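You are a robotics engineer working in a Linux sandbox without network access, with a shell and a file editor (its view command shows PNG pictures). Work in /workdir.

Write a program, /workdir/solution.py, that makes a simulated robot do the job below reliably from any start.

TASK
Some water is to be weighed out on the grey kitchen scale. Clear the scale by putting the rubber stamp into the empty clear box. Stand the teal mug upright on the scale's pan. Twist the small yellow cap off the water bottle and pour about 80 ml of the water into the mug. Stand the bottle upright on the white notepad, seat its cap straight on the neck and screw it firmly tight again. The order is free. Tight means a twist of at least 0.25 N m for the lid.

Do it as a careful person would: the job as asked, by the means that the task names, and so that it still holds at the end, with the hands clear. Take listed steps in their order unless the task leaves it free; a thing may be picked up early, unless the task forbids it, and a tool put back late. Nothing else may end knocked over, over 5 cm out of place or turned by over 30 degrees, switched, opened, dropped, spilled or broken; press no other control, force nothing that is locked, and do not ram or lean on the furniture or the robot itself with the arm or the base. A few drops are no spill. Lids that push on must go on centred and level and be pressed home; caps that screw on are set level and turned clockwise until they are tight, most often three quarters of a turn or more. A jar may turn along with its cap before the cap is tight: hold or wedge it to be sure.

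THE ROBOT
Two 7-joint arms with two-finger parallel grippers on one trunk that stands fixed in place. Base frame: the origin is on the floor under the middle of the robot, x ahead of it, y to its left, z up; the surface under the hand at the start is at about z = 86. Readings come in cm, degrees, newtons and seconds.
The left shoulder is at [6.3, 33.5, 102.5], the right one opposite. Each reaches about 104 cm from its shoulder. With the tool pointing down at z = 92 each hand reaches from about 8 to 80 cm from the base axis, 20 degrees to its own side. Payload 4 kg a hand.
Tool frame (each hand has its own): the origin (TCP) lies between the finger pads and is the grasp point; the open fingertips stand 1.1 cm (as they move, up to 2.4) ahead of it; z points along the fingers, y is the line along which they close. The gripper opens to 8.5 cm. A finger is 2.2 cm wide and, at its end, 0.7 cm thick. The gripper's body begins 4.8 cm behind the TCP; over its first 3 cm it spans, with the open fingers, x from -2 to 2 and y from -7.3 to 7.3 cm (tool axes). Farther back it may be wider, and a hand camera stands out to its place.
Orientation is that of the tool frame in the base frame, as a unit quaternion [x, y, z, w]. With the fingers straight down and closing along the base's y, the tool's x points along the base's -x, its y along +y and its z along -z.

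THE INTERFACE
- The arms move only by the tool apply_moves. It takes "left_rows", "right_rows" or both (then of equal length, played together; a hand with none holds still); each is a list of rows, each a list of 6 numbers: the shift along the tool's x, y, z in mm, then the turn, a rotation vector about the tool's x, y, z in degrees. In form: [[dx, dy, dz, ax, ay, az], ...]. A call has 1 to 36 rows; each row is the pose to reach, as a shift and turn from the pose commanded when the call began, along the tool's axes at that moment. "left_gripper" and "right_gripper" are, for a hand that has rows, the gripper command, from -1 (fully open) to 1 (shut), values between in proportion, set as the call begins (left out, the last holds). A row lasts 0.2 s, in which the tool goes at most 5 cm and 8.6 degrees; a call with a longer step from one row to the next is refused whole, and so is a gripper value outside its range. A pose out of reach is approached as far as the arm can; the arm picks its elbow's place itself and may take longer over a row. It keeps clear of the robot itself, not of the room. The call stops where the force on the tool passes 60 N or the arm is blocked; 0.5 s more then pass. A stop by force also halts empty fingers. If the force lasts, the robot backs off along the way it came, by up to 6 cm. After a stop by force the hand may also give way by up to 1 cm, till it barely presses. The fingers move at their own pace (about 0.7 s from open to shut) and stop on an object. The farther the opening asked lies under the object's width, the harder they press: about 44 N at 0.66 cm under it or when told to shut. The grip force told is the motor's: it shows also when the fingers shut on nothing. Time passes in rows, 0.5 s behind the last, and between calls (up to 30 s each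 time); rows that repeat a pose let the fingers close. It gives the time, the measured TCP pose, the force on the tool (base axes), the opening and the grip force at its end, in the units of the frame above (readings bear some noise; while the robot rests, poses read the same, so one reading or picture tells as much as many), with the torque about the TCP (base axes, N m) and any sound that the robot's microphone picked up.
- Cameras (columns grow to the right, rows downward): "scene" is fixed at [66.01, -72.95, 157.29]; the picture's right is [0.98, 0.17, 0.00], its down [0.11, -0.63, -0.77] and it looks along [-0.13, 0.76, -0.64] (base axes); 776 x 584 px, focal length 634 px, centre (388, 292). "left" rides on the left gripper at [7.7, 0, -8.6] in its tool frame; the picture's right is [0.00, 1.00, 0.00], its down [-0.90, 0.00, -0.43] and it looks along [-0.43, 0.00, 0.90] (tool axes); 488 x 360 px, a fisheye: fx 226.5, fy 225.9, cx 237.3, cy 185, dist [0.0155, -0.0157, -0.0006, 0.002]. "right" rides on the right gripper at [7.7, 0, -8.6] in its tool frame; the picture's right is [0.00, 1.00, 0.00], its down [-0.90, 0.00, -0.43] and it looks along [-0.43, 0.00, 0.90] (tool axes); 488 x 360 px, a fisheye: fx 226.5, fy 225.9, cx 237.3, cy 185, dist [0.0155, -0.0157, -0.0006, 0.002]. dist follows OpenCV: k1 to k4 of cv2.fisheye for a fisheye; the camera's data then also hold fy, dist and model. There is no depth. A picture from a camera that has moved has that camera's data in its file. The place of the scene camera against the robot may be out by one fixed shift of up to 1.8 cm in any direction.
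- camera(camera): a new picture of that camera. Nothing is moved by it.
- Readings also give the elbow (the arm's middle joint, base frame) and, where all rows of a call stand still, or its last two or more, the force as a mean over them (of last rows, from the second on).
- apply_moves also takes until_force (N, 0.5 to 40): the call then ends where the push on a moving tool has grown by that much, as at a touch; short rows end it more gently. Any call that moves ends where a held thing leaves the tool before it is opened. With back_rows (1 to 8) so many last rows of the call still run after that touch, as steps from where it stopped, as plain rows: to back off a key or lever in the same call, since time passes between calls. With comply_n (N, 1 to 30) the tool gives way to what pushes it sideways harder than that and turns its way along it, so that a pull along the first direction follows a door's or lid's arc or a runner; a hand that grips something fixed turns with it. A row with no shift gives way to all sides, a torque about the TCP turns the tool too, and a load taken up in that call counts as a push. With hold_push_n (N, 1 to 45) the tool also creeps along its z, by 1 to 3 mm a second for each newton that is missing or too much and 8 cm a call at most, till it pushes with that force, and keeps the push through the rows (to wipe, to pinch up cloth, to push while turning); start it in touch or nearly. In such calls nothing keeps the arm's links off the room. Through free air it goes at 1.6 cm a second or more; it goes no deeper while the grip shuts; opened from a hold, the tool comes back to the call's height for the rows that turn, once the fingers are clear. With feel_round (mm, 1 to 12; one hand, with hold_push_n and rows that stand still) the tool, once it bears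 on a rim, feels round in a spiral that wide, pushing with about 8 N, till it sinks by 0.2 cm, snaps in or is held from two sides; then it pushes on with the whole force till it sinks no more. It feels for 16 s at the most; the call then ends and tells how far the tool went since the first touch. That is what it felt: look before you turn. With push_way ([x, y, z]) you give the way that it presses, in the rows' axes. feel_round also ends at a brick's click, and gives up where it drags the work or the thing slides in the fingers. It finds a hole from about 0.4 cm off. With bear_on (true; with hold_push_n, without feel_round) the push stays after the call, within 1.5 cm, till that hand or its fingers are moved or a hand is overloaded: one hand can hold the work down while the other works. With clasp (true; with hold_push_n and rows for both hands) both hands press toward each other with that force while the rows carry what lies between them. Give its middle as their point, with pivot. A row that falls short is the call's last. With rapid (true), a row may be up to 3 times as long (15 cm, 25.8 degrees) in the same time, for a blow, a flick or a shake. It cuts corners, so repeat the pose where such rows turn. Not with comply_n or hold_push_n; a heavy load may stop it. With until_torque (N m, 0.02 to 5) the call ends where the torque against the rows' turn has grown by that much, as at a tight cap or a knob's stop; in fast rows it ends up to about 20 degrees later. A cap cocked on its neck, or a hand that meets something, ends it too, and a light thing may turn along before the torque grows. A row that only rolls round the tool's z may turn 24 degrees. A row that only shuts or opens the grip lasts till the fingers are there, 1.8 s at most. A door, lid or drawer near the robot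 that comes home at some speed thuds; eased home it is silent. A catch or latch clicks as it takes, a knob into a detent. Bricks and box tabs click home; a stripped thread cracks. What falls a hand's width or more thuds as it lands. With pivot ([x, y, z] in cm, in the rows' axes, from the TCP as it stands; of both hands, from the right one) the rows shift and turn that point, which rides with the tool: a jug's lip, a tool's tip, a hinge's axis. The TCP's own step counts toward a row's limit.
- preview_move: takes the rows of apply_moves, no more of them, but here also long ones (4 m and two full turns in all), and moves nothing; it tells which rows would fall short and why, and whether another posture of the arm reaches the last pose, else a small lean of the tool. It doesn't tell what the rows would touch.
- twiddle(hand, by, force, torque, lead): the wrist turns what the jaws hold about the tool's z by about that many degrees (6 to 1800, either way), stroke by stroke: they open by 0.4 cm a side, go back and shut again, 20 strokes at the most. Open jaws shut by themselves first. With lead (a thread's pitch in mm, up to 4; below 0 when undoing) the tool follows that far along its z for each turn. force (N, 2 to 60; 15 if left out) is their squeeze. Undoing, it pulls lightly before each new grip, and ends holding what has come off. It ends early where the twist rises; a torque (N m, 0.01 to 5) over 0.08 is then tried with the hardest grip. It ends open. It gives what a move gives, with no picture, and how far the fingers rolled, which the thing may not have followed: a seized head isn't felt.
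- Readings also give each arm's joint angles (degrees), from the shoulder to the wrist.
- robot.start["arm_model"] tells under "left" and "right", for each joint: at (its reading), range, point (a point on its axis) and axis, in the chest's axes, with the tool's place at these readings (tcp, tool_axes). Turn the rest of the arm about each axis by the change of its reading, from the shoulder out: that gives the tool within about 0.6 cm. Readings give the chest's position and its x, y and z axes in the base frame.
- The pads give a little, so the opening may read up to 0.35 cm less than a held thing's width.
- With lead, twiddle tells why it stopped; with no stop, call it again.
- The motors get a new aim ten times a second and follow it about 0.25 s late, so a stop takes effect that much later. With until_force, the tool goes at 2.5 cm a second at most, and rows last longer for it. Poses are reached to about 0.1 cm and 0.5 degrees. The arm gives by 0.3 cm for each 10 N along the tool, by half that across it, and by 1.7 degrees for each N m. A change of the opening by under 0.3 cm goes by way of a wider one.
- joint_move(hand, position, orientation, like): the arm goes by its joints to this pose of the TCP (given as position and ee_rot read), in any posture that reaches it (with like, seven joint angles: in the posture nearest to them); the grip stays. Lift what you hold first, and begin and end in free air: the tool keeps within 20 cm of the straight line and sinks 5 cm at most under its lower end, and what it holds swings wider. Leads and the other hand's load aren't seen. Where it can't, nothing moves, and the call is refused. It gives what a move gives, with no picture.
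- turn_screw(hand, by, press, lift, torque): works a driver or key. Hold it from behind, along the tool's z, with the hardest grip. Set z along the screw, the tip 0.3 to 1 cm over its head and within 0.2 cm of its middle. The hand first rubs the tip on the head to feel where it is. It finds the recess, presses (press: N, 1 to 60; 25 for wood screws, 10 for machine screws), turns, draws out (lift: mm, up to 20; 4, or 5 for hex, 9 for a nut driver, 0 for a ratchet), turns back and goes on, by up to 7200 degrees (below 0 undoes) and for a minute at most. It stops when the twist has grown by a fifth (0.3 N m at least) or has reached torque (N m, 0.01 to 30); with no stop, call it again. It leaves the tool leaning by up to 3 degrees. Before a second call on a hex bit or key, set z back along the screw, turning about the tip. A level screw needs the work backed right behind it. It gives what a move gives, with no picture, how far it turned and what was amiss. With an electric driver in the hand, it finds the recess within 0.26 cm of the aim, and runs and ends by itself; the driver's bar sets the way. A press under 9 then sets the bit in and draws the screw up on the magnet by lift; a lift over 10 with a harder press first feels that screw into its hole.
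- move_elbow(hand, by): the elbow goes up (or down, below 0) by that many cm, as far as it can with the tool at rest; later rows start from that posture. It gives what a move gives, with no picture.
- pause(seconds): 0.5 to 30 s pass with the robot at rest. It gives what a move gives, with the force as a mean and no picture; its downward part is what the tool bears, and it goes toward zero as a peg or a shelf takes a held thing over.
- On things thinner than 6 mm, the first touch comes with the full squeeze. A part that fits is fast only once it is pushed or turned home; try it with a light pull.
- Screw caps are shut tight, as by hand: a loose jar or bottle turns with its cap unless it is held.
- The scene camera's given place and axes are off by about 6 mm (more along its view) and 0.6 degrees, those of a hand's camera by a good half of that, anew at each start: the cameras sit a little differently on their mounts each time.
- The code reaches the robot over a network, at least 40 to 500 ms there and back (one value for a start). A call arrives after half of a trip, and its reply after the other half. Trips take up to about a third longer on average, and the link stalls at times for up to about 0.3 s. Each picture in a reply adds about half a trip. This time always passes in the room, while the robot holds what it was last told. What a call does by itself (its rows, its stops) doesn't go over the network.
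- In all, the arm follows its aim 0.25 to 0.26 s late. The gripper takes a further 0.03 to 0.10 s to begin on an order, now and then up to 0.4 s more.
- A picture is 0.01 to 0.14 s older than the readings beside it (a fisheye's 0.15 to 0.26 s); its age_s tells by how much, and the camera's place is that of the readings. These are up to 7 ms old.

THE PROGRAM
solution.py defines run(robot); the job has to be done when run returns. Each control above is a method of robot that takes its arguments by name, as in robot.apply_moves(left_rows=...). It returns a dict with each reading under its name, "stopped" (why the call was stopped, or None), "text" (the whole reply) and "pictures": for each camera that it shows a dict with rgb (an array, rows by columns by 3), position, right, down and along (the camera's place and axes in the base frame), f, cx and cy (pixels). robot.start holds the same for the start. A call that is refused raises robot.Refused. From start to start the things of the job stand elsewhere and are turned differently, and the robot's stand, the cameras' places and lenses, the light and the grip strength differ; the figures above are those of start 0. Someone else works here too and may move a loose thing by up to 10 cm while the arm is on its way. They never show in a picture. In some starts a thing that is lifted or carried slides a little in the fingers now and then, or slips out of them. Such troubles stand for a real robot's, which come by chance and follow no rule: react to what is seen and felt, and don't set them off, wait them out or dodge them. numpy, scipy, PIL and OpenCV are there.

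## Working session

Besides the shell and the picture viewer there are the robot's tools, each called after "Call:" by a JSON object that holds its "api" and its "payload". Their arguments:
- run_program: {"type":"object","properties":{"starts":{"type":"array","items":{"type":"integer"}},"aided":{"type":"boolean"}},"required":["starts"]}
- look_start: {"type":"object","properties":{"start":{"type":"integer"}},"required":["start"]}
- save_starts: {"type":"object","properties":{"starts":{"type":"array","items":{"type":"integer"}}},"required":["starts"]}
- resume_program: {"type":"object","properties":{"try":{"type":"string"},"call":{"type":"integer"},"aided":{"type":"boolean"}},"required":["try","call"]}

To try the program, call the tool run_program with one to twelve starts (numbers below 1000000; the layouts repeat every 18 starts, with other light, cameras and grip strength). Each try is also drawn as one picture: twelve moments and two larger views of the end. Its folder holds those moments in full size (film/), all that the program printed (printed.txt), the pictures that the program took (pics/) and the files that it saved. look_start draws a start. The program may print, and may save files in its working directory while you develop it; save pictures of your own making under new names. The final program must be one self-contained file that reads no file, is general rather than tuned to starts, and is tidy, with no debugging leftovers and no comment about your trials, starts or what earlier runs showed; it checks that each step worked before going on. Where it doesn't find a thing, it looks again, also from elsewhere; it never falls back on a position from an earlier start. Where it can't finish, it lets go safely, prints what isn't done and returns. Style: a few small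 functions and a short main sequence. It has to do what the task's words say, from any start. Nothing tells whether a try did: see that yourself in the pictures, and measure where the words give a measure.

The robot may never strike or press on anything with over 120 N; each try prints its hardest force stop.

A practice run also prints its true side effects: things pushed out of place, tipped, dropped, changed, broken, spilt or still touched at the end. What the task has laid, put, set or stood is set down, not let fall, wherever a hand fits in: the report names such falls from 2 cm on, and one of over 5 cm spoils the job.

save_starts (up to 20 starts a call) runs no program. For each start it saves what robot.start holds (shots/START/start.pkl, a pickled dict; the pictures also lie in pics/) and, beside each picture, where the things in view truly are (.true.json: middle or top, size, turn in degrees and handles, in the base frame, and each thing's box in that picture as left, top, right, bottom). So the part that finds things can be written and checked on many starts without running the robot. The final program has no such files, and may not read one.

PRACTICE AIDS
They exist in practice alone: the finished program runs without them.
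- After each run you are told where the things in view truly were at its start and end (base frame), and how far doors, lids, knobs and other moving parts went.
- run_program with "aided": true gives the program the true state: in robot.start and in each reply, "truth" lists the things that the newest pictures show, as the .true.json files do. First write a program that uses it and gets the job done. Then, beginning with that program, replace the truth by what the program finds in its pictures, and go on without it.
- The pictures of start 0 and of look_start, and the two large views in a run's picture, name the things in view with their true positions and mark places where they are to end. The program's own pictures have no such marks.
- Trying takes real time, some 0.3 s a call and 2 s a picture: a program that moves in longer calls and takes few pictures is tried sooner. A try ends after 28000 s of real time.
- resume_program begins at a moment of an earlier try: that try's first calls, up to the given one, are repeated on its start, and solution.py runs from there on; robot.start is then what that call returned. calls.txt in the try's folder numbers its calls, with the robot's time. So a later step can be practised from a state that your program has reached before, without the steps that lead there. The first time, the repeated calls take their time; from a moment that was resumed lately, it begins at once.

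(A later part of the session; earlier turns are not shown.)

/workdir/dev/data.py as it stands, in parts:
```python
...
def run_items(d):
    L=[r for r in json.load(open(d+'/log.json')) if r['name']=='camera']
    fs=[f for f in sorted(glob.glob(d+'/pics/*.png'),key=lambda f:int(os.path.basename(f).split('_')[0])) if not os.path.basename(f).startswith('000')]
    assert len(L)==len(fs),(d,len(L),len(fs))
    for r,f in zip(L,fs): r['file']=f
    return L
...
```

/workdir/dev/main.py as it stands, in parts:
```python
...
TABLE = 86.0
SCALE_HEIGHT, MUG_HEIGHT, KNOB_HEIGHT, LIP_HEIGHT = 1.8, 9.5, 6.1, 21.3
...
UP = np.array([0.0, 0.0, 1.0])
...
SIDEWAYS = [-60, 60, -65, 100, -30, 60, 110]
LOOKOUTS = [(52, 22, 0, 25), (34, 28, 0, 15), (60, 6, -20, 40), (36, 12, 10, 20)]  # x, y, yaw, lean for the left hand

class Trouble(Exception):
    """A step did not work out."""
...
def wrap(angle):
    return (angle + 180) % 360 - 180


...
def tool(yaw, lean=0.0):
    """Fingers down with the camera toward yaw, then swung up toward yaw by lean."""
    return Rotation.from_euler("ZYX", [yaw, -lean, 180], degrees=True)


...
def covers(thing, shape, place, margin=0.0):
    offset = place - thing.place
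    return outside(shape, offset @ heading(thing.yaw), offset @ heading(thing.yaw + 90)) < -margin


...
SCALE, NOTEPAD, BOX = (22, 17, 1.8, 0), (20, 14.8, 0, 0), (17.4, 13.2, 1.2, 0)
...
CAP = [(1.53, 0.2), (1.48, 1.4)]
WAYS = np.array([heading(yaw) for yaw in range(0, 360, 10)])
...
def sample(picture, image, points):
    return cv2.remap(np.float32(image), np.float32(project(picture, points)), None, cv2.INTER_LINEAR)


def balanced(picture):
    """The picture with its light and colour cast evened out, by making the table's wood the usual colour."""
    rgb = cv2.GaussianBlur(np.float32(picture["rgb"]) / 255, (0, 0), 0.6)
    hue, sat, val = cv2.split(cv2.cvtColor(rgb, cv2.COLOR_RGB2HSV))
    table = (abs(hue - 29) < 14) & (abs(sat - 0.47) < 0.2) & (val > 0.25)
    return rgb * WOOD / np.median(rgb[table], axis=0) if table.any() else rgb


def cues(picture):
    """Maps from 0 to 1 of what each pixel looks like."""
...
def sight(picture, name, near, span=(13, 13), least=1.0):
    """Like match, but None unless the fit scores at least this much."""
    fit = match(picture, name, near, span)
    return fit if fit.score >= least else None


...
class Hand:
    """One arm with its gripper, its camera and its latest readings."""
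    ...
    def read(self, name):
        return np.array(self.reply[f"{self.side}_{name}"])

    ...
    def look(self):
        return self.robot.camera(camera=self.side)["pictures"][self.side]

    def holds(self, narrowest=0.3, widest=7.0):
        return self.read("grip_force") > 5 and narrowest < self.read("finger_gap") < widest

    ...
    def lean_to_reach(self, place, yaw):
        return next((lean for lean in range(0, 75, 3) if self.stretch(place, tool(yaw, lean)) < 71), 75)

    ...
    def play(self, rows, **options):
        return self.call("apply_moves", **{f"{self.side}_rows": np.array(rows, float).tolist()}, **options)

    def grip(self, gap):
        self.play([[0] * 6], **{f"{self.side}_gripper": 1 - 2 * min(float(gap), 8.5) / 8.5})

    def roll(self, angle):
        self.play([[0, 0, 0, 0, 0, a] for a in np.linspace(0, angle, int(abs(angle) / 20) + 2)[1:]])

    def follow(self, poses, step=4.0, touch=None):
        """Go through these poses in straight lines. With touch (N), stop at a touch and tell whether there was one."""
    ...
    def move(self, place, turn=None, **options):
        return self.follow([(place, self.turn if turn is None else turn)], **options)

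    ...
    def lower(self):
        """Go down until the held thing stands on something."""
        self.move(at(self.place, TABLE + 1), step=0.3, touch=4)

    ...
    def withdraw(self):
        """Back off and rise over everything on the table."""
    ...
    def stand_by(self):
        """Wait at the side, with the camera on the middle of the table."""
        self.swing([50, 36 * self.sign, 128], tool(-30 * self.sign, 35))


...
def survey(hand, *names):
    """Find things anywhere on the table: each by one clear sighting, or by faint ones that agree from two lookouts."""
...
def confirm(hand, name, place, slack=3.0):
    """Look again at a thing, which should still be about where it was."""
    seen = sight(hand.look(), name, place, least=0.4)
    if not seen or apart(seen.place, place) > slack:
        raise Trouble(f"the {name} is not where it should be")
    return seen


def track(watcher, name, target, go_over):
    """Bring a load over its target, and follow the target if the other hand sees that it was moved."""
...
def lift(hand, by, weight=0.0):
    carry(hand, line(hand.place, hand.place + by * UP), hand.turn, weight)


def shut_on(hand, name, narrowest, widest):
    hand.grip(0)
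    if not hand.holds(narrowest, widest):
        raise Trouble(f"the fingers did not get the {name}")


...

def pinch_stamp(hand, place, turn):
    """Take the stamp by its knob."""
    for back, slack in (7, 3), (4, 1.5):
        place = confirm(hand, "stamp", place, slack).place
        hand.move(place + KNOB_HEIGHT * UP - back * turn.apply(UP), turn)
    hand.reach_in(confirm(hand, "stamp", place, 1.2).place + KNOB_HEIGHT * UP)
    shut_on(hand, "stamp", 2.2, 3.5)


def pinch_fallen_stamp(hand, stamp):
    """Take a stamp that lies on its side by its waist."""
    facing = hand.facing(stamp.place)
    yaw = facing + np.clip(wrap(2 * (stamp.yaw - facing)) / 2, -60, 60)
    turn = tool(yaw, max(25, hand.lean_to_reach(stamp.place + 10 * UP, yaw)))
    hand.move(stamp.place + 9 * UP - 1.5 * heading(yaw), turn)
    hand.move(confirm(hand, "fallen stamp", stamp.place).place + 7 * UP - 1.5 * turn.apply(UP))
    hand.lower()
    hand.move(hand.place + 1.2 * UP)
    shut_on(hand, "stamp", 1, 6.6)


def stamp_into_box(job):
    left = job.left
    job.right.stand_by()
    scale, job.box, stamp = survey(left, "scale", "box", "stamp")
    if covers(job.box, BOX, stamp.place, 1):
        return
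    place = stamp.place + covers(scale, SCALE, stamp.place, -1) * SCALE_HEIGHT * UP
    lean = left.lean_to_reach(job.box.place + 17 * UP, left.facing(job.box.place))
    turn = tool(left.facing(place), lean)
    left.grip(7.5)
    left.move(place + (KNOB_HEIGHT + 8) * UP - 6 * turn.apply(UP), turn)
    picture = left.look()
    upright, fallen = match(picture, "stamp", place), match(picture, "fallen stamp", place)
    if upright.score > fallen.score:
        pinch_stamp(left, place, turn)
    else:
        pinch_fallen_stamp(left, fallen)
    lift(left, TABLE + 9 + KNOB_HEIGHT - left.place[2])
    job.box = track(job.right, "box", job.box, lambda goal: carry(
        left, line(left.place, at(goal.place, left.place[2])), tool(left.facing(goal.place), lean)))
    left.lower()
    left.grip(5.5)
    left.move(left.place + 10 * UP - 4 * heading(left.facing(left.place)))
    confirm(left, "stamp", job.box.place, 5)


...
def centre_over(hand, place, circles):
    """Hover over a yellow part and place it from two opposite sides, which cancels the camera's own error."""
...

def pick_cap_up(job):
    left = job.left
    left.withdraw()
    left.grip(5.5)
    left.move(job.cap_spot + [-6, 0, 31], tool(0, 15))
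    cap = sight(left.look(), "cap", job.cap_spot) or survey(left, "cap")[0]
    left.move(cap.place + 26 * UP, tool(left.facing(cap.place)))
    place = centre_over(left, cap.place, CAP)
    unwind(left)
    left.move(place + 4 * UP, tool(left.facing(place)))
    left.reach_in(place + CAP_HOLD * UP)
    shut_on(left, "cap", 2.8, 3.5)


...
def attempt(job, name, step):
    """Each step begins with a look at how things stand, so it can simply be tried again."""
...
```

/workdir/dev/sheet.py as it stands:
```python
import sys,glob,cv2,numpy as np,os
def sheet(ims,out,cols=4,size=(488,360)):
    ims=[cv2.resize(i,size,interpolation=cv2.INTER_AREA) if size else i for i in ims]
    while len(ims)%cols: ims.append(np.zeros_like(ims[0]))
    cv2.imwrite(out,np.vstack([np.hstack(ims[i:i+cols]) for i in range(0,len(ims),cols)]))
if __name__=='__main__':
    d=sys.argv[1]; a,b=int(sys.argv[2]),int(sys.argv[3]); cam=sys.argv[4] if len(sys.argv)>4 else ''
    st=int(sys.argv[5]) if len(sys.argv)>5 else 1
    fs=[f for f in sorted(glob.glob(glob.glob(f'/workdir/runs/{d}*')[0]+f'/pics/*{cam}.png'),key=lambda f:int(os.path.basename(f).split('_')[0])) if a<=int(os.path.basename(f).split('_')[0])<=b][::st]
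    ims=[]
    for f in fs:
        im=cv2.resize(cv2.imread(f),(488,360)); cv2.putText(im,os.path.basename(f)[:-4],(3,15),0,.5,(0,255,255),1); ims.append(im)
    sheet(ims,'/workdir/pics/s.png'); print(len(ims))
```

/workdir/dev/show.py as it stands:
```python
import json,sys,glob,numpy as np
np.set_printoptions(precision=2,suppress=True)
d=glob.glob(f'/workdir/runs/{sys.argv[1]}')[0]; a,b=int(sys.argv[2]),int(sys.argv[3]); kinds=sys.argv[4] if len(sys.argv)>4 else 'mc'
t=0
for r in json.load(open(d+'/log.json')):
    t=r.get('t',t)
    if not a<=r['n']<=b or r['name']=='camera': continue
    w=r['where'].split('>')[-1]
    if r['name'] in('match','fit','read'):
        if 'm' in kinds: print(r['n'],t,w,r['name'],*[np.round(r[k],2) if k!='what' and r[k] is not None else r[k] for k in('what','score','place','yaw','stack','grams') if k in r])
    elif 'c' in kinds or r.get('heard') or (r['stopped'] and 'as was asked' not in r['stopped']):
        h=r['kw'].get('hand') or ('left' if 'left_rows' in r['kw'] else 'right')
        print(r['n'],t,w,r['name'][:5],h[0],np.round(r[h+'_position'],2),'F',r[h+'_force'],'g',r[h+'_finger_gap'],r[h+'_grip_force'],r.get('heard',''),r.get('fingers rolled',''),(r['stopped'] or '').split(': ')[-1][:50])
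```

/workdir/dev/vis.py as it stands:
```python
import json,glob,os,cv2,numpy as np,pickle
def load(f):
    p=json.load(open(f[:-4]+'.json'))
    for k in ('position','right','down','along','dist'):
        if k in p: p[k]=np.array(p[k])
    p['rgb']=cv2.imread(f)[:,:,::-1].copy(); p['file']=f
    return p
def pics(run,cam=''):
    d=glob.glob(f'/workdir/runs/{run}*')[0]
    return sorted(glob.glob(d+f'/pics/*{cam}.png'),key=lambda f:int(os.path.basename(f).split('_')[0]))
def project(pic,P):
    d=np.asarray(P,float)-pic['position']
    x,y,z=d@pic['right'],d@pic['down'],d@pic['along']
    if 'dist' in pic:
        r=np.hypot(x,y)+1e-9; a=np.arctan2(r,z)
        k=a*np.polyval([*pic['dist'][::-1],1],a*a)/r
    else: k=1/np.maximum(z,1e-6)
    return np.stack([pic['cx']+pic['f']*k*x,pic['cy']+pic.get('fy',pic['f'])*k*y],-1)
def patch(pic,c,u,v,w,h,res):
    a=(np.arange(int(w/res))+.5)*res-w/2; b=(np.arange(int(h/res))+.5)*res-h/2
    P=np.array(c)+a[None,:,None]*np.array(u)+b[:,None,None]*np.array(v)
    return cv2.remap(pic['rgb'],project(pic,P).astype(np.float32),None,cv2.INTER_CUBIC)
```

View /workdir/pics/s.png

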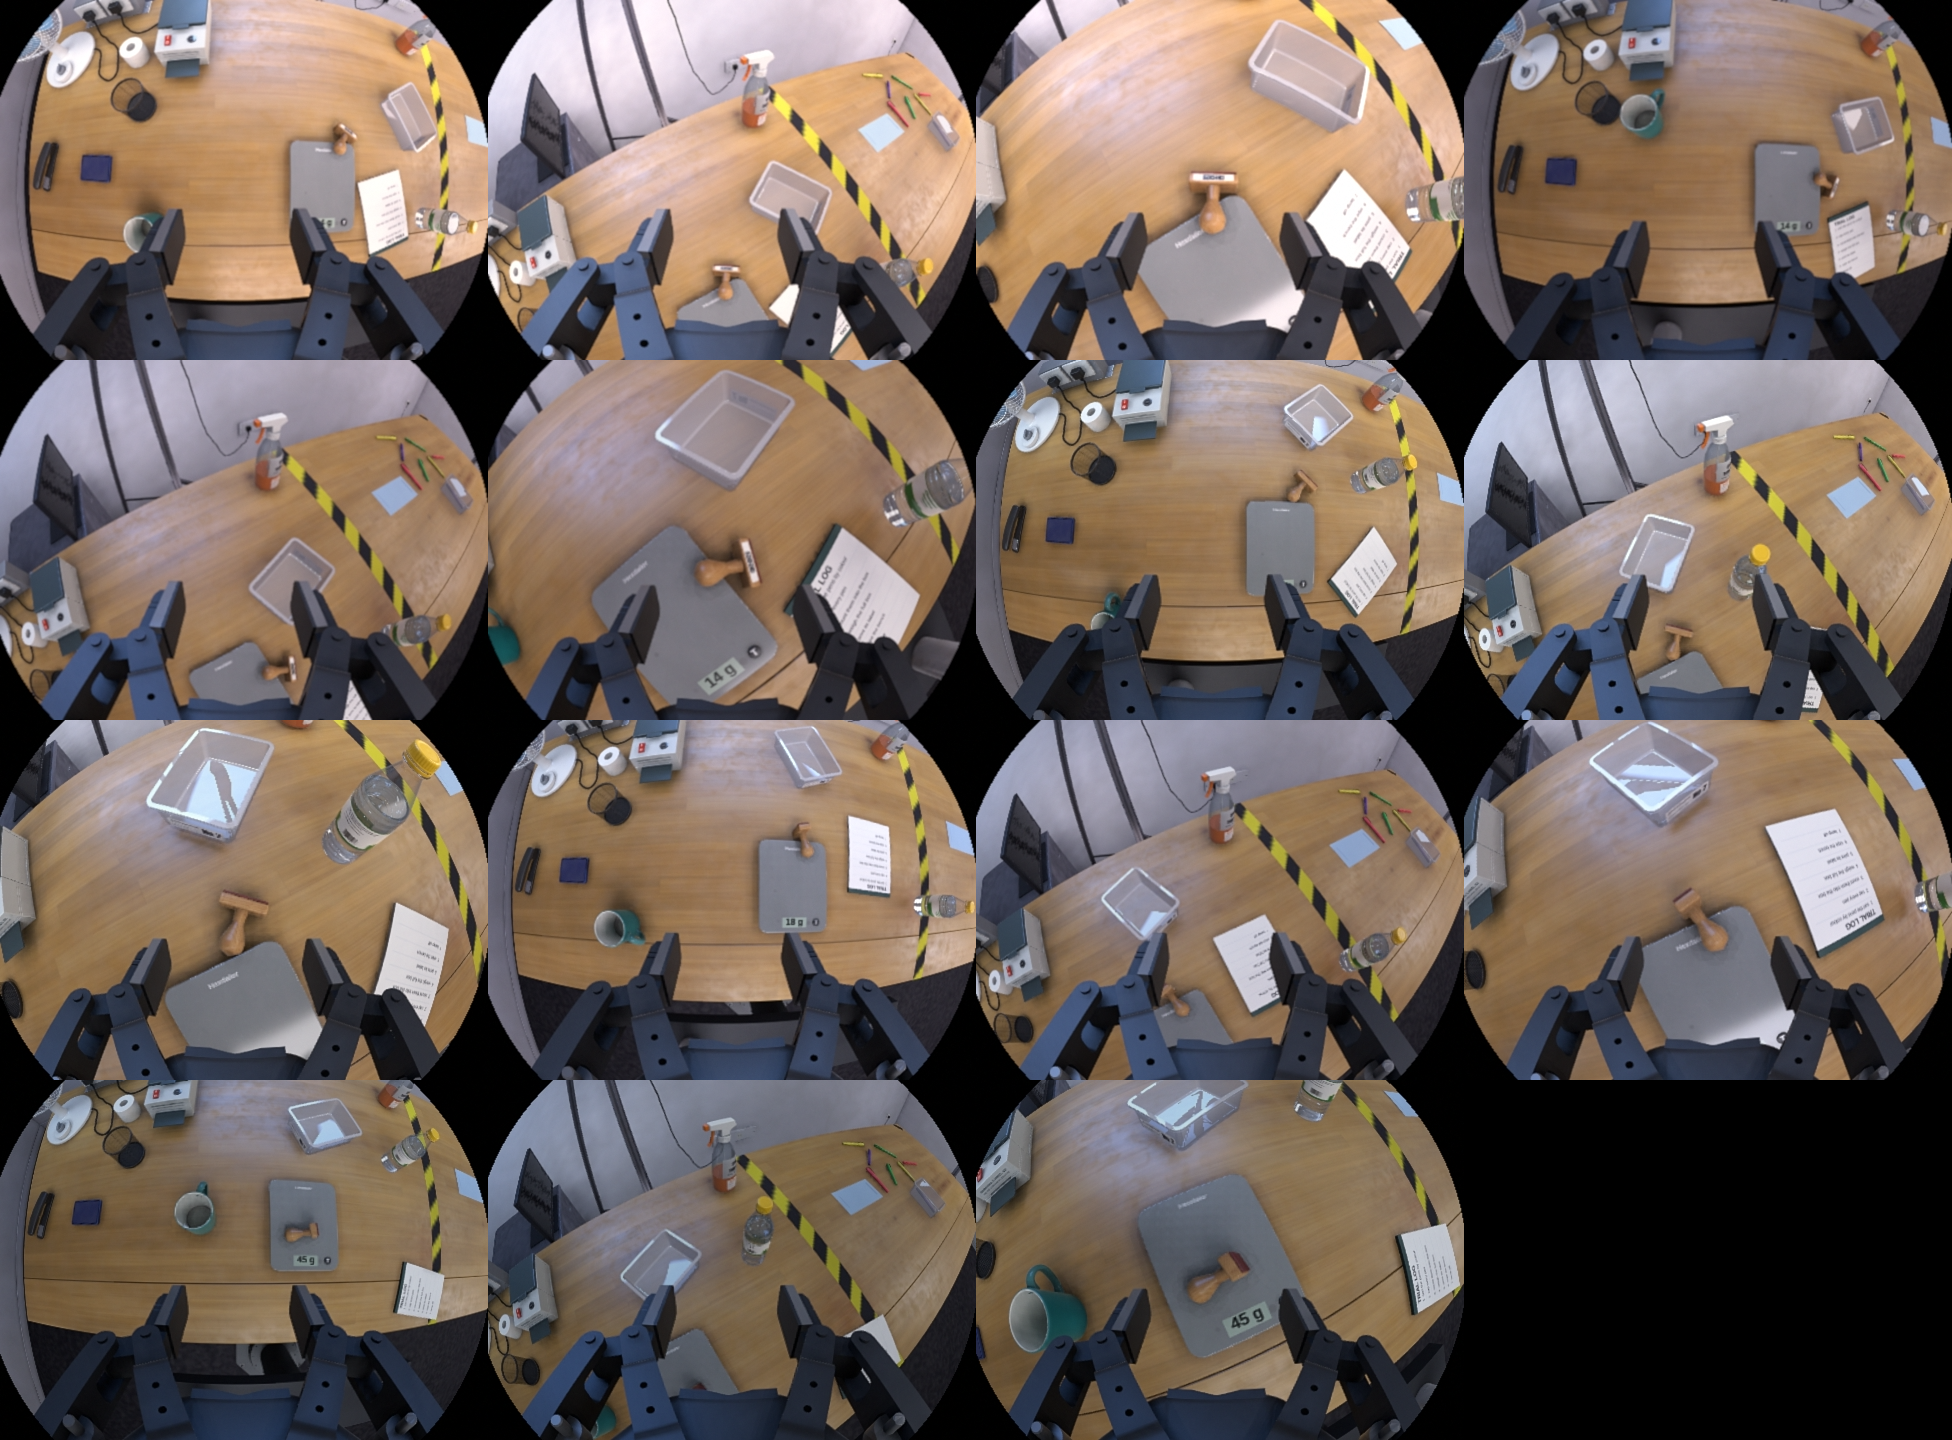

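```bash
cd /workdir/dev && cp main_018.py main.py && cat > cp.py <<'E'
from fs import *
def items():
    U=[]
    for d in sorted(glob.glob('/workdir/runs/01[03458]_*')):
        L=json.load(open(d+'/log.json')); it={r['n']:r['file'] for r in run_items(d)}
        for e in L:
            if e['name']=='fit' and 'pick_cap_up' in e['where']: U.append((it[e['n']],np.array(e['place']),d.endswith('018_start312') and e['n']>200))
    return U
def f(a):
    p=load(a[0]); b=balanced(p); pts=(a[1]+1.4*UP+np.vstack([r*WAYS for r in (.3,.6,.9)]))[None]
    return a[2],*sample(p,b,pts)[0].mean(0),a[0][14:]
if __name__=='__main__':
    R=Pool().map(f,items())
    for k in 0,1:
        A=sorted([r for r in R if r[0]==k],key=lambda r:r[2]); print(k,len(A))
        for r in A[:4]+A[-3:]: print('  %.2f %.2f %.2f %s'%r[1:])
E
python3 cp.py
```

```text
0 108
  0.72 0.58 0.15 013_start113/pics/226_left.png
  0.73 0.58 0.13 015_start306/pics/250_left.png
  0.73 0.59 0.16 010_start109/pics/208_left.png
  0.73 0.59 0.16 015_start306/pics/252_left.png
  0.88 0.70 0.19 015_start301/pics/240_left.png
  0.91 0.73 0.20 015_start302/pics/234_left.png
  0.91 0.74 0.20 013_start140/pics/218_left.png
1 10
  0.31 0.22 0.05 018_start312/pics/397_left.png
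  0.32 0.24 0.05 018_start312/pics/363_left.png
  0.33 0.24 0.05 018_start312/pics/329_left.png
  0.35 0.25 0.06 018_start312/pics/294_left.png
  0.45 0.33 0.05 018_start312/pics/394_left.png
  0.45 0.34 0.06 018_start312/pics/326_left.png
  0.46 0.34 0.06 018_start312/pics/257_left.png
```

```bash
cd /workdir && python3 - <<'E'
s=open('dev/main.py').read()
s=s.replace("LOOKOUTS = [(52, 22, 0, 25), (34, 28, 0, 15), (60, 6, -20, 40), (36, 12, 10, 20)]  # x, y, yaw, lean for the left hand",
"# Places to look round from: x, y, yaw and lean for the left hand, mirrored for the right.\nLOOKOUTS = [(52, 22, 0, 25), (34, 28, 0, 15), (60, 6, -20, 40), (66, -4, -30, 52), (36, 12, 10, 20)]")
a=s.index("def stamp_into_box(job):"); b=s.index("    job.box = track(job.right")
s=s[:a]+'''def pinch_stamp(hand, place, turn):
    """Take the stamp by its knob, or by its waist if it has fallen over."""
    hand.grip(7.5)
    for height, back, slack in (8, 6, 5), (0, 7, 3), (0, 4, 2):
        hand.move(place + (KNOB_HEIGHT + height) * UP - back * turn.apply(UP), turn)
        stamp = confirm(hand, "stamp", place, slack)
        place = stamp.place
    hand.move(place + KNOB_HEIGHT * UP, step=0.4, touch=4)
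    hand.grip(0)
    if not hand.holds(2.2, 3.5):
        pinch_fallen_stamp(hand, stamp)


def pinch_fallen_stamp(hand, stamp):
    facing = hand.facing(stamp.place)
    hand.grip(7.5)
    hand.move(hand.place + 4 * UP)
    for _ in range(2):
        yaw = facing + np.clip(wrap(2 * (stamp.yaw - facing)) / 2, -60, 60)
        hand.move(stamp.place + 10 * UP, tool(yaw, max(25, hand.lean_to_reach(stamp.place + 15 * UP, yaw))))
        stamp = confirm(hand, "stamp", stamp.place, 5)
    hand.move(stamp.place + 9 * UP - 1.5 * hand.turn.apply(UP))
    hand.lower()
    hand.move(hand.place + 1.2 * UP)
    shut_on(hand, "stamp", 1, 6.6)


def stamp_into_box(job):
    left = job.left
    job.right.stand_by()
    scale, job.box, stamp = survey(left, "scale", "box", "stamp")
    if covers(job.box, BOX, stamp.place, 1):
        return
    place = stamp.place + covers(scale, SCALE, stamp.place, -1) * SCALE_HEIGHT * UP
    lean = left.lean_to_reach(job.box.place + 17 * UP, left.facing(job.box.place))
    pinch_stamp(left, place, tool(left.facing(place), lean))
    lift(left, TABLE + 9 + KNOB_HEIGHT - left.place[2])
'''+s[b:]
s=s.replace('"""Go down until the held thing stands on something."""','"""Go down until the held thing, or else a fingertip, stands on something."""')
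a=s.index("def pick_cap_up(job):"); b=s.index("    place = centre_over(left, cap.place, CAP)")
s=s[:a]+'''def upturned(picture, place):
    """Whether the cap shows its dark inside."""
    return sample(picture, balanced(picture)[..., 1], (place + 1.4 * UP + 0.6 * WAYS)[None]).mean() < 0.45


def retrieve_cap(job):
    """Bring a stray cap back to its spot. An upturned one gets two quarter turns and stands on its edge between them."""
    left = job.left
    place = survey(left, "cap")[0].place
    slant, tipped = tool(-75, 55), tool(-75, -35)

    def tips_over(spot, height, turn):
        return spot + height * UP - 1.9 * turn.apply(UP), turn

    left.follow([tips_over(place + [0, 10, 0], 30, slant), tips_over(place + [0, 3, 0], 6, slant)])
    place = confirm(left, "cap", place).place
    for turn in [tipped, tipped] if upturned(left.look(), place) else [slant]:
        left.follow([tips_over(place, 3.5, slant)])
        left.lower()
        left.move(left.place + 0.4 * UP)
        shut_on(left, "cap", 2.8, 3.5)
        left.follow([tips_over(place, 5, slant), tips_over(job.cap_spot, 5, slant), tips_over(job.cap_spot, 3.5, turn)])
        left.lower()
        left.grip(4.5)
        place = job.cap_spot
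    left.follow([tips_over(place, 8, left.turn), tips_over(place, 30, slant)])


def pick_cap_up(job):
    left = job.left
    left.withdraw()
    left.grip(5.5)
    left.follow([(job.cap_spot + [-4, 0, height], tool(0)) for height in (31, 12)])
    picture = left.look()
    cap = sight(picture, "cap", job.cap_spot, (6, 6))
    if not cap or upturned(picture, cap.place):
        retrieve_cap(job)
        raise Trouble("the cap had to be laid ready again")
'''+s[b:]
open('dev/main.py','w').write(s)
E
cat > dev/t_recap.py <<'E'
def _run(robot):
    job = SimpleNamespace(left=Hand(robot, "left"), right=Hand(robot, "right"), tight_stack=0.7, cap_spot=np.array([44.85, 27, 86.]), bottle_spot=np.array([43.3, 6, 86.]), neck_error=np.array([-.6, .35, -.4]))
    print(attempt(job, "cap", recap))
E
python3 dev/show.py 018_start312 100 135 m | grep fit; cat dev/main.py dev/shim.py dev/t_recap.py > solution.py
```

```text
102 184.2 centre_over fit [44.14  6.01 86.  ] 1.07
104 188.3 centre_over fit [44.37  6.48 86.  ] 1.09
115 233.2 see_neck fit [43.67  6.6  85.56] 0.2
128 249.9 see_neck fit [43.9   5.93 85.74] 0.32
```

Call:
{"api": "resume_program", "payload": {"try": "018_start312", "call": 207}}

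```text
start 312: the program ran to its end; ended at 1118 s after 302 calls; force stops 0; side effects: water is still touched; picture: runs/026_start312/film.png
truly, at the start (base frame, cm): rubber stamp middle [66.4, 9.1, 91.7], turned -4.0 degrees; plastic box middle [86.5, -15.8, 89.3], turned -138.0 degrees; mug middle [78.4, 26.7, 90.7], turned -55.0 degrees; kitchen scale pan top [65.8, 6.0, 87.8], turned -90.0 degrees; water bottle middle [49.6, -35.5, 96.6], turned -131.0 degrees; notepad middle [47.2, -12.7, 86.4], turned -90.0 degrees; lid middle [49.6, -35.5, 107.0], turned -131.0 degrees; kitchen scale tare button middle [55.4, 0.5, 87.9], slid to -0.0 (shut 0.0, open 0.2); kitchen scale middle [64.0, 6.0, 86.9], turned -90.0 degrees
truly, at the end (base frame, cm): rubber stamp middle [86.9, -15.9, 90.3], turned -14.0 degrees; plastic box middle [86.5, -15.8, 89.3], turned -138.0 degrees; mug middle [67.1, 4.3, 92.5], turned -69.0 degrees; water bottle middle [37.7, 6.9, 96.7], turned -125.0 degrees; notepad middle [47.2, -12.7, 86.4], turned -90.0 degrees; lid middle [37.7, 7.0, 107.0], turned -77.0 degrees; kitchen scale tare button middle [55.4, 0.5, 87.9], slid to -0.0 (shut 0.0, open 0.2); kitchen scale middle [64.0, 6.0, 86.9], turned -90.0 degrees
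truly, parts that move: kitchen scale tare button slides from 0 (shut) to 2 (open) mm: -0 at the start, -0 to -0 on the way, -0 at the end; print key slides from 0 (shut) to 2 (open) mm: -0 at the start, -0 to -0 on the way, -0 at the end; spray trigger turns from 0 (shut) to 17 (open) degrees: -0 at the start, -0 to -0 on the way, -0 at the end; label printer lid turns from 0 (shut) to 105 (open) degrees: -0 at the start, -0 to -0 on the way, -0 at the end
cap: the cap had to be laid ready again
cap turned by 265 degrees: the twist at the wrist rose to the torque asked for
cap: the cap is not screwed home
cap turned by 264 degrees: the twist at the wrist rose to the torque asked for
cap: the cap is not screwed home
cap turned by 264 degrees: the twist at the wrist rose to the torque asked for
cap: the cap is not screwed home
cap turned by 273 degrees: the twist at the wrist rose to the torque asked for
cap: the cap is not screwed home
cap turned by 274 degrees: the twist at the wrist rose to the torque asked for
cap: the cap is not screwed home
False
```

```bash
cd /workdir && python3 dev/show.py 026_start312 7 45 mc; python3 dev/show.py 026_start312 45 130 m | grep see_neck;  python3 dev/show.py 018_start312 85 100 m | grep see_neck
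```

```text
7 371.8 pick_cap_up apply l [ 43.79  11.57 116.89] F [-0.2, -0.3, -0.2] g 5.49 0.1   
8 374.9 pick_cap_up apply l [40.92 27.   98.02] F [0.4, -0.5, 0.7] g 5.49 0.0   
9 374.9 pick_cap_up match cap 0.33 [39.45 21.   86.  ] 0
10 377.1 survey apply l [ 40.83  27.02 106.09] F [-0.6, -0.1, -0.1] g 5.49 0.0   
11 378.6 survey apply l [ 40.8   27.02 116.95] F [0.2, -0.3, -0.1] g 5.49 0.0   
12 380.4 survey joint l [ 52.01  22.02 127.98] F [0.9, -0.3, 0.4] g 5.49 0.0   
13 380.4 survey match cap 0.21 [ 95.4 -39.8  86. ] 0
14 383.0 survey joint l [ 34.01  28.06 127.98] F [-0.5, -0.6, -0.8] g 5.49 0.0   
15 383.0 survey match cap 1.85 [40.  20.4 86. ] 0
16 388.4 retrieve_cap apply l [39.47 24.93 92.96] F [0.5, 0.8, -0.1] g 5.49 0.1   
17 388.4 confirm match cap 1.97 [40. 20. 86.] 0
19 390.6 retrieve_cap apply l [39.61 21.57 90.62] F [0.2, -0.2, 0.1] g 5.49 0.0   
20 393.9 retrieve_cap apply l [39.61 21.5  88.07] F [0.0, 0.4, -0.3] g 5.49 0.0   the force on the tool changed by as much as was as
21 395.0 retrieve_cap apply l [39.62 21.53 88.46] F [-0.4, 0.1, -0.4] g 5.49 0.0   
22 396.5 shut_on apply l [39.61 21.52 88.46] F [-0.1, 0.6, -0.2] g 3.11 51.3   
23 401.1 retrieve_cap apply l [45.15 25.95 91.07] F [-0.6, 0.6, -0.2] g 3.11 50.1   
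24 404.0 retrieve_cap apply l [45.12 26.04 88.77] F [-0.5, -0.6, 0.5] g 3.11 50.5   the force on the tool changed by as much as was as
25 405.3 retrieve_cap apply l [45.12 26.03 88.76] F [0.3, -0.1, -0.4] g 4.46 0.0   
26 408.7 retrieve_cap apply l [44.46 28.45 90.62] F [-1.0, 0.5, -0.2] g 4.46 0.1   
27 411.8 retrieve_cap apply l [44.45 28.44 88.14] F [0.4, 0.2, 0.7] g 4.46 0.0   the force on the tool changed by as much as was as
28 412.9 retrieve_cap apply l [44.47 28.45 88.58] F [0.6, 0.3, 0.9] g 4.46 0.0   
29 414.3 shut_on apply l [44.47 28.45 88.57] F [0.7, 0.8, 0.7] g 3.12 50.9   
30 418.2 retrieve_cap apply l [45.09 25.9  91.08] F [-0.3, -0.4, 0.1] g 3.12 50.5   
31 421.2 retrieve_cap apply l [45.13 25.93 88.56] F [0.5, 0.1, -0.1] g 3.12 51.1   the force on the tool changed by as much as was as
32 422.5 retrieve_cap apply l [45.14 25.94 88.56] F [0.1, 0.1, -0.8] g 4.48 0.1   
33 426.4 retrieve_cap apply l [ 44.55  28.52 117.12] F [-0.6, -0.8, 0.3] g 4.48 0.1   
34 427.8 free apply l [ 44.5   28.54 117.14] F [-0.4, 0.1, 0.9] g 7.1 0.0   
35 429.2 hold_bottle apply r [43.23  5.99 97.99] F [0.7, -0.7, -0.2] g 5.82 48.5   the force on the tool changed by as much as was as
36 430.6 hold_bottle apply r [43.24  5.98 97.98] F [-0.1, 0.8, 0.4] g 8.52 0.1   
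37 431.7 hold_bottle apply r [43.22  5.99 99.56] F [-0.2, 0.3, 0.4] g 8.52 0.1   
38 431.7 see_neck fit [42.94  5.92 85.75] 0.29
39 433.4 hold_bottle apply r [42.92  5.9  97.93] F [0.1, -0.3, -1.0] g 8.52 0.0   
40 435.4 shut_on apply r [42.98  5.9  98.  ] F [1.3, 0.2, 2.2] g 5.81 50.3   
41 436.8 pick_cap_up apply l [ 44.5   28.54 117.14] F [-0.2, -0.2, 0.9] g 5.48 0.1   
42 441.5 pick_cap_up apply l [41.   27.1  97.87] F [0.7, 0.5, -0.8] g 5.48 0.0   
43 441.5 pick_cap_up match cap 1.88 [44.65 26.4  86.  ] 0
44 443.5 centre_over apply l [44.6  26.33 93.04] F [-0.3, -0.4, -0.3] g 5.48 0.2   
45 446.3 centre_over apply l [44.53 26.29 93.05] F [0.1, 0.3, 0.3] g 5.48 0.1   
53 458.2 see_neck fit [42.26  6.71 85.57] 0.21
65 506.5 see_neck fit [42.56  6.23 85.67] 0.79
72 515.7 see_neck fit [42.32  6.27 85.63] 0.81
78 523.2 see_neck fit [42.13  6.26 85.63] 0.82
98 584.3 see_neck fit [41.4   6.72 85.58] 0.2
111 603.9 see_neck fit [41.4   6.73 85.57] 0.2
123 653.3 see_neck fit [41.67  6.29 85.63] 0.81
130 662.1 see_neck fit [41.28  6.41 85.6 ] 0.81
95 170.8 see_neck fit [44.32  6.15 85.6 ] 0.81
```

```bash
cd /workdir && python3 - <<'E'
s=open('dev/main.py').read()
s=s.replace('''    slant, tipped = tool''','''    if place[1] < job.right.place[1] + 4:
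        raise Trouble("the cap lies where the bottle is in the way")
    slant, tipped = tool''')
open('dev/main.py','w').write(s)
E
cat > dev/t_stamp.py <<'E'
def _run(robot):
    job = SimpleNamespace(left=Hand(robot, "left"), right=Hand(robot, "right"))
    left = job.left
    if left.place[2] < 100:
        left.play([[0, 0, -20 * k, 0, 0, 0] for k in range(1, 5)])
        left.move(left.place + [-5, 0, 12])
        v = left.turn.inv().apply(UP)
        a = np.degrees(np.arctan2(v[1], v[0])); j = left.read("joint angles")[6]
        left.roll(min([a - 360, a, a + 360], key=lambda x: abs(j + x)))
    print(attempt(job, "stamp", stamp_into_box))
E
cat dev/main.py dev/shim.py dev/t_stamp.py > solution.py
```

```text
(no output)
```

Call:
{"api": "resume_program", "payload": {"try": "018_start320", "call": 17}}

```text
start 320: the program ran to its end; ended at 86 s after 35 calls; force stops 0; side effects: none; picture: runs/027_start320/film.png
truly, at the start (base frame, cm): rubber stamp middle [49.2, -1.6, 91.7], turned -60.0 degrees; plastic box middle [71.3, -21.6, 89.3], turned 18.0 degrees; mug middle [71.7, 33.6, 90.7], turned -35.0 degrees; kitchen scale pan top [55.8, 1.0, 87.8], turned -90.0 degrees; water bottle middle [44.6, -37.3, 96.6], turned 178.0 degrees; notepad middle [38.5, -20.8, 86.4], turned -74.0 degrees; lid middle [44.6, -37.3, 107.0], turned 178.0 degrees; kitchen scale tare button middle [45.4, -4.5, 87.9], slid to -0.0 (shut 0.0, open 0.2); kitchen scale middle [54.0, 1.0, 86.9], turned -90.0 degrees
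truly, at the end (base frame, cm): rubber stamp middle [73.8, -23.5, 88.6], turned 139.0 degrees; plastic box middle [71.3, -21.6, 89.3], turned 18.0 degrees; mug middle [71.7, 33.6, 90.7], turned -35.0 degrees; kitchen scale pan top [55.8, 1.0, 87.8], turned -90.0 degrees; water bottle middle [44.6, -37.3, 96.6], turned 178.0 degrees; notepad middle [38.5, -20.8, 86.4], turned -74.0 degrees; lid middle [44.6, -37.3, 107.0], turned 178.0 degrees; kitchen scale middle [54.0, 1.0, 86.9], turned -90.0 degrees; spray trigger middle [102.0, -31.2, 106.0], turned to -0.0 degrees (shut 0.0, open 17.0); spray head middle [102.0, -33.7, 98.8], turned -90.0 degrees; spray bottle middle [102.0, -35.0, 95.9], turned -90.0 degrees
truly, parts that move: kitchen scale tare button slides from 0 (shut) to 2 (open) mm: -0 at the start, -0 to -0 on the way, -0 at the end; spray trigger turns from 0 (shut) to 17 (open) degrees: -0 at the start, -0 to -0 on the way, -0 at the end
True
```

Call:
{"api": "resume_program", "payload": {"try": "020_start301", "call": 15}}

```text
start 301: the program ran to its end; ended at 97 s after 38 calls; force stops 0; side effects: none; picture: runs/028_start301/film.png
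truly, at the start (base frame, cm): rubber stamp middle [61.9, -1.2, 91.7], turned -105.0 degrees; plastic box middle [73.6, -26.6, 89.3], turned -60.0 degrees; mug middle [43.1, 40.5, 90.7], turned -127.0 degrees; kitchen scale pan top [55.8, 1.0, 87.8], turned -90.0 degrees; water bottle middle [44.7, -34.5, 96.6], turned -154.0 degrees; notepad middle [46.9, -18.8, 86.4], turned 105.0 degrees; lid middle [44.7, -34.5, 107.0], turned -154.0 degrees; kitchen scale tare button middle [45.4, -4.5, 87.9], slid to -0.0 (shut 0.0, open 0.2); kitchen scale middle [54.0, 1.0, 86.9], turned -90.0 degrees
truly, at the end (base frame, cm): rubber stamp middle [75.4, -26.5, 88.0], turned 33.0 degrees; plastic box middle [74.0, -26.5, 89.3], turned -57.0 degrees; mug middle [43.1, 40.5, 90.7], turned -127.0 degrees; kitchen scale pan top [55.8, 1.0, 87.8], turned -90.0 degrees; water bottle middle [44.7, -34.5, 96.6], turned -154.0 degrees; notepad middle [46.9, -18.8, 86.4], turned 105.0 degrees; lid middle [44.7, -34.5, 107.0], turned -154.0 degrees; spray trigger middle [102.0, -31.3, 106.0], turned to -0.0 degrees (shut 0.0, open 17.0); kitchen scale middle [54.0, 1.0, 86.9], turned -90.0 degrees; spray head middle [102.0, -33.7, 98.8], turned -90.0 degrees; spray bottle middle [102.0, -35.0, 95.9], turned -90.0 degrees; kitchen scale tare button middle [45.4, -4.5, 87.9], slid to -0.0 (shut 0.0, open 0.2)
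truly, parts that move: kitchen scale tare button slides from 0 (shut) to 2 (open) mm: -0 at the start, -0 to -0 on the way, -0 at the end; print key slides from 0 (shut) to 2 (open) mm: -0 at the start, -0 to -0 on the way, -0 at the end; spray trigger turns from 0 (shut) to 17 (open) degrees: -0 at the start, -0 to -0 on the way, -0 at the end
True
```

Call:
{"api": "resume_program", "payload": {"try": "020_start302", "call": 15}}

```text
start 302: the program ran to its end; ended at 109 s after 44 calls; force stops 0; side effects: none; picture: runs/029_start302/film.png
truly, at the start (base frame, cm): rubber stamp middle [49.2, -1.6, 91.7], turned -60.0 degrees; plastic box middle [71.3, -21.6, 89.3], turned 18.0 degrees; mug middle [71.7, 33.6, 90.7], turned -35.0 degrees; kitchen scale pan top [55.8, 1.0, 87.8], turned -90.0 degrees; water bottle middle [44.6, -37.3, 96.6], turned 178.0 degrees; notepad middle [38.5, -20.8, 86.4], turned -74.0 degrees; lid middle [44.6, -37.3, 107.0], turned 178.0 degrees; kitchen scale tare button middle [45.4, -4.5, 87.9], slid to -0.0 (shut 0.0, open 0.2); kitchen scale middle [54.0, 1.0, 86.9], turned -90.0 degrees
truly, at the end (base frame, cm): rubber stamp middle [71.5, -23.5, 88.0], turned 37.0 degrees; plastic box middle [69.6, -22.0, 89.3], turned 20.0 degrees; mug middle [71.7, 33.6, 90.7], turned -35.0 degrees; kitchen scale pan top [55.8, 1.0, 87.8], turned -90.0 degrees; water bottle middle [44.6, -37.3, 96.6], turned 178.0 degrees; notepad middle [38.5, -20.8, 86.4], turned -74.0 degrees; lid middle [44.6, -37.3, 107.0], turned 178.0 degrees; kitchen scale middle [54.0, 1.0, 86.9], turned -90.0 degrees; kitchen scale tare button middle [45.4, -4.5, 87.9], slid to -0.0 (shut 0.0, open 0.2); spray trigger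 middle [102.0, -31.3, 106.0], turned to -0.0 degrees (shut 0.0, open 17.0); spray bottle middle [102.0, -35.0, 95.9], turned -90.0 degrees; spray head middle [102.0, -33.7, 98.8], turned -90.0 degrees
truly, parts that move: kitchen scale tare button slides from 0 (shut) to 2 (open) mm: -0 at the start, -0 to -0 on the way, -0 at the end; spray trigger turns from 0 (shut) to 17 (open) degrees: -0 at the start, -0 to -0 on the way, -0 at the end
True
```

Call:
{"api": "resume_program", "payload": {"try": "020_start304", "call": 15}}

```text
start 304: the program ran to its end; ended at 233 s after 143 calls; force stops 0; side effects: none; picture: runs/030_start304/film.png
truly, at the start (base frame, cm): rubber stamp middle [59.6, 6.7, 91.7], turned 62.0 degrees; plastic box middle [88.5, -5.3, 89.3], turned -138.0 degrees; mug middle [38.4, 45.4, 90.7], turned -3.0 degrees; kitchen scale pan top [55.8, 6.0, 87.8], turned -90.0 degrees; water bottle middle [72.0, -18.3, 96.6], turned 77.0 degrees; notepad middle [47.3, -19.8, 86.4], turned 44.0 degrees; kitchen scale tare button middle [45.4, 0.5, 87.9], slid to -0.0 (shut 0.0, open 0.2); lid middle [72.0, -18.3, 107.0], turned 77.0 degrees; kitchen scale middle [54.0, 6.0, 86.9], turned -90.0 degrees
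truly, at the end (base frame, cm): rubber stamp middle [67.0, 2.0, 87.6], turned -163.0 degrees; plastic box middle [88.5, -5.3, 89.3], turned -138.0 degrees; mug middle [38.4, 45.4, 90.7], turned -3.0 degrees; kitchen scale pan top [55.6, 6.0, 87.8], turned -90.0 degrees; water bottle middle [72.0, -18.3, 96.6], turned 77.0 degrees; notepad middle [47.3, -19.8, 86.4], turned 44.0 degrees; lid middle [72.0, -18.3, 107.0], turned 77.0 degrees; kitchen scale middle [53.8, 6.0, 86.9], turned -90.0 degrees; kitchen scale tare button middle [45.1, 0.6, 87.9], slid to -0.0 (shut 0.0, open 0.2); print key middle [88.2, 37.2, 94.6], slid to -0.0 (shut 0.0, open 0.2)
truly, parts that move: kitchen scale tare button slides from 0 (shut) to 2 (open) mm: -0 at the start, -0 to -0 on the way, -0 at the end; print key slides from 0 (shut) to 2 (open) mm: -0 at the start, -0 to -0 on the way, -0 at the end; label printer switch turns from -10 (shut) to 10 (open) degrees: -10 at the start, -10 to -10 on the way, -10 at the end; spray trigger turns from 0 (shut) to 17 (open) degrees: -0 at the start, -0 to -0 on the way, -0 at the end
stamp: the stamp is not where it should be
stamp: the fingers did not get the stamp
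stamp: the stamp is not where it should be
stamp: the fingers did not get the stamp
stamp: the fingers did not get the stamp
stamp: the fingers did not get the stamp
False
```

Call:
{"api": "resume_program", "payload": {"try": "020_start309", "call": 15}}

```text
start 309: the program ran to its end; ended at 91 s after 28 calls; force stops 0; side effects: none; picture: runs/031_start309/film.png
truly, at the start (base frame, cm): rubber stamp middle [67.8, 3.4, 91.7], turned 122.0 degrees; plastic box middle [94.4, 0.9, 89.3], turned -70.0 degrees; mug middle [48.7, 45.4, 90.7], turned -116.0 degrees; kitchen scale pan top [60.8, 6.0, 87.8], turned -90.0 degrees; water bottle middle [54.5, -38.8, 96.6], turned -128.0 degrees; notepad middle [67.8, -17.6, 86.4], turned 85.0 degrees; lid middle [54.5, -38.8, 107.0], turned -128.0 degrees; kitchen scale tare button middle [50.4, 0.5, 87.9], slid to -0.0 (shut 0.0, open 0.2); kitchen scale middle [59.0, 6.0, 86.9], turned -90.0 degrees
truly, at the end (base frame, cm): rubber stamp middle [92.7, -0.4, 88.6], turned -147.0 degrees; plastic box middle [94.4, 0.9, 89.3], turned -70.0 degrees; mug middle [48.7, 45.4, 90.7], turned -116.0 degrees; kitchen scale pan top [60.8, 6.0, 87.8], turned -90.0 degrees; water bottle middle [54.5, -38.8, 96.6], turned -128.0 degrees; notepad middle [67.8, -17.6, 86.4], turned 85.0 degrees; lid middle [54.5, -38.8, 107.0], turned -128.0 degrees; spray trigger middle [107.0, -26.3, 106.0], turned to -0.0 degrees (shut 0.0, open 17.0); spray head middle [107.0, -28.7, 98.8], turned -90.0 degrees; kitchen scale middle [59.0, 6.0, 86.9], turned -90.0 degrees; print key middle [93.2, 37.2, 94.6], slid to -0.0 (shut 0.0, open 0.2); spray bottle middle [107.0, -30.0, 95.9], turned -90.0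 degrees; label printer lid middle [103.3, 40.0, 95.2], turned to -0.0 degrees (shut 0.0, open 105.0); label printer middle [97.5, 40.0, 90.2], turned -90.0 degrees; label printer switch middle [93.2, 42.8, 95.0], turned to -10.0 degrees (shut -10.0, open 10.0); kitchen scale tare button middle [50.4, 0.5, 87.9], slid to -0.0 (shut 0.0, open 0.2)
truly, parts that move: kitchen scale tare button slides from 0 (shut) to 2 (open) mm: -0 at the start, -0 to -0 on the way, -0 at the end; print key slides from 0 (shut) to 2 (open) mm: -0 at the start, -0 to -0 on the way, -0 at the end; label printer switch turns from -10 (shut) to 10 (open) degrees: -10 at the start, -10 to -10 on the way, -10 at the end; spray trigger turns from 0 (shut) to 17 (open) degrees: -0 at the start, -0 to -0 on the way, -0 at the end; label printer lid turns from 0 (shut) to 105 (open) degrees: -0 at the start, -0 to -0 on the way, -0 at the end
True
```

Call:
{"api": "resume_program", "payload": {"try": "020_start316", "call": 15}}

```text
start 316: the program ran to its end; ended at 111 s after 40 calls; force stops 0; side effects: none; picture: runs/032_start316/film.png
truly, at the start (base frame, cm): rubber stamp middle [59.3, 10.0, 91.7], turned -5.0 degrees; plastic box middle [91.3, -0.7, 89.3], turned -156.0 degrees; mug middle [67.1, 30.4, 90.7], turned -12.0 degrees; kitchen scale pan top [65.8, 6.0, 87.8], turned -90.0 degrees; water bottle middle [85.0, -23.5, 96.6], turned 95.0 degrees; notepad middle [45.9, -34.0, 86.4], turned -12.0 degrees; kitchen scale tare button middle [55.4, 0.5, 87.9], slid to -0.0 (shut 0.0, open 0.2)
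truly, at the end (base frame, cm): rubber stamp middle [94.2, -1.1, 88.6], turned 152.0 degrees; plastic box middle [91.3, -0.7, 89.3], turned -156.0 degrees; mug middle [67.1, 30.4, 90.7], turned -12.0 degrees; kitchen scale pan top [65.8, 6.0, 87.8], turned -90.0 degrees; water bottle middle [85.0, -23.5, 96.6], turned 95.0 degrees; notepad middle [45.9, -34.0, 86.4], turned -12.0 degrees; lid middle [85.0, -23.5, 107.0], turned 95.0 degrees; kitchen scale middle [64.0, 6.0, 86.9], turned -90.0 degrees; kitchen scale tare button middle [55.4, 0.5, 87.9], slid to -0.0 (shut 0.0, open 0.2); spray trigger middle [112.0, -26.3, 106.0], turned to -0.0 degrees (shut 0.0, open 17.0); spray head middle [112.0, -28.7, 98.8], turned -90.0 degrees; spray bottle middle [112.0, -30.0, 95.9], turned -90.0 degrees; label printer middle [102.5, 40.0, 90.2], turned -90.0 degrees; label printer lid middle [108.3, 40.0, 95.2], turned to -0.0 degrees (shut 0.0, open 105.0)
truly, parts that move: kitchen scale tare button slides from 0 (shut) to 2 (open) mm: -0 at the start, -0 to -0 on the way, -0 at the end; spray trigger turns from 0 (shut) to 17 (open) degrees: -0 at the start, -0 to -0 on the way, -0 at the end; label printer lid turns from 0 (shut) to 105 (open) degrees: -0 at the start, -0 to -0 on the way, -0 at the end
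True
```

```bash
cd /workdir && python3 dev/show.py 030_start304 4 52 mc | grep -v "survey joint\|scale\|match box\|free\|stamp_into_box joint"; cd dev; python3 - <<'E'
from fs import *
from sheet import sheet
I=[r for r in run_items('/workdir/runs/030_start304') if 'confirm' in r['where']]
ims=[]
for r in [I[k] for k in (1,5,6,-1)]:
    p=load(r['file']); ims.append(cv2.imread(r['file'])); print(r['n'])
for r in [I[k] for k in (1,5,6,-1)]:
    p=load(r['file']); ims.append(cv2.cvtColor(np.uint8(255*cues(p)['russet']),cv2.COLOR_GRAY2BGR))
sheet(ims,'/workdir/pics/s.png',4)
E
```

```text
5 42.2 survey apply l [ 52.43  11.21 115.29] F [-0.2, 0.8, -0.4] g 6.05 0.0   
6 43.0 survey apply l [ 52.49  11.28 117.  ] F [0.2, 1.0, -1.5] g 6.05 0.1   
8 46.8 survey match stamp 0.77 [69.6  1.2 86. ] 150
10 49.9 survey match stamp 0.7 [67.6  1.4 86. ] 120
11 51.2 pinch_stamp apply l [ 33.99  28.03 128.02] F [0.6, -0.1, -0.2] g 7.57 0.0   
12 54.2 pinch_stamp apply l [ 63.31   3.31 103.95] F [0.4, 0.0, 0.8] g 7.57 0.0   
13 54.2 confirm match stamp 0.83 [68.4  0.2 86. ] 120
14 55.5 pinch_stamp apply l [63.7   2.85 96.56] F [0.6, -0.2, -0.8] g 7.57 0.0   
15 55.5 confirm match stamp 0.86 [68.2  0.4 86. ] 120
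16 56.4 pinch_stamp apply l [65.41  1.65 94.57] F [0.6, 0.2, -0.2] g 7.57 0.0   
17 56.4 confirm match stamp 0.8 [66.2  2.8 86. ] 160
23 65.7 survey match stamp 0.8 [69.8  1.2 86. ] 160
25 68.8 survey match stamp 0.75 [67.6  1.6 86. ] 120
26 70.1 pinch_stamp apply l [ 34.02  28.04 127.98] F [-0.3, -1.3, 0.2] g 7.52 0.0   
27 73.0 pinch_stamp apply l [ 63.43   3.59 103.92] F [-0.1, 0.1, 0.6] g 7.52 0.0   
28 73.0 confirm match stamp 0.87 [68.4  0.2 86. ] 120
29 74.3 pinch_stamp apply l [63.61  2.65 96.49] F [0.4, 0.8, 0.6] g 7.52 0.0   
30 74.3 confirm match stamp 0.87 [68.   0.4 86. ] 120
31 75.3 pinch_stamp apply l [65.2   1.8  94.57] F [-0.5, -0.7, 1.2] g 7.52 0.1   
32 75.3 confirm match stamp 0.8 [68.4 -0.  86. ] 120
33 78.4 pinch_stamp apply l [68.31  0.02 92.14] F [0.3, -0.9, -0.1] g 7.52 0.1   
34 79.8 pinch_stamp apply l [68.35 -0.01 92.19] F [0.1, 0.4, -0.3] g 0.0 36.2   
35 81.3 pinch_fallen_stamp apply l [68.35 -0.01 92.19] F [-0.6, 0.1, -0.7] g 7.53 0.1   
36 82.3 pinch_fallen_stamp apply l [68.34 -0.04 96.15] F [-0.5, -0.4, -0.2] g 7.53 0.1   
37 84.3 pinch_fallen_stamp apply l [68.41  0.09 96.02] F [-1.0, 0.2, 0.2] g 7.53 0.0   
38 84.3 confirm match stamp 0.91 [67.6  1.4 86. ] 130
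39 85.6 pinch_fallen_stamp apply l [67.56  1.37 95.98] F [0.4, -0.4, -0.3] g 7.53 0.1   
40 85.6 confirm match stamp 0.87 [67.6  1.8 86. ] 130
41 86.6 pinch_fallen_stamp apply l [67.2   2.34 96.41] F [0.5, 0.7, -0.6] g 7.53 0.0   
42 92.4 pinch_fallen_stamp apply l [67.28  2.29 89.61] F [0.0, -0.3, 0.1] g 7.53 0.1   the force on the tool changed by as much as was as
43 93.2 pinch_fallen_stamp apply l [67.19  2.3  90.79] F [-0.6, -0.1, 1.0] g 7.53 0.0   
44 94.8 shut_on apply l [67.33  2.2  91.35] F [1.1, -0.3, 6.0] g 0.0 34.5   
50 102.9 survey match stamp 0.86 [69.2  1.  86. ] 140
52 105.7 survey match stamp 0.73 [67.4  1.6 86. ] 120
15
32
38
136
```

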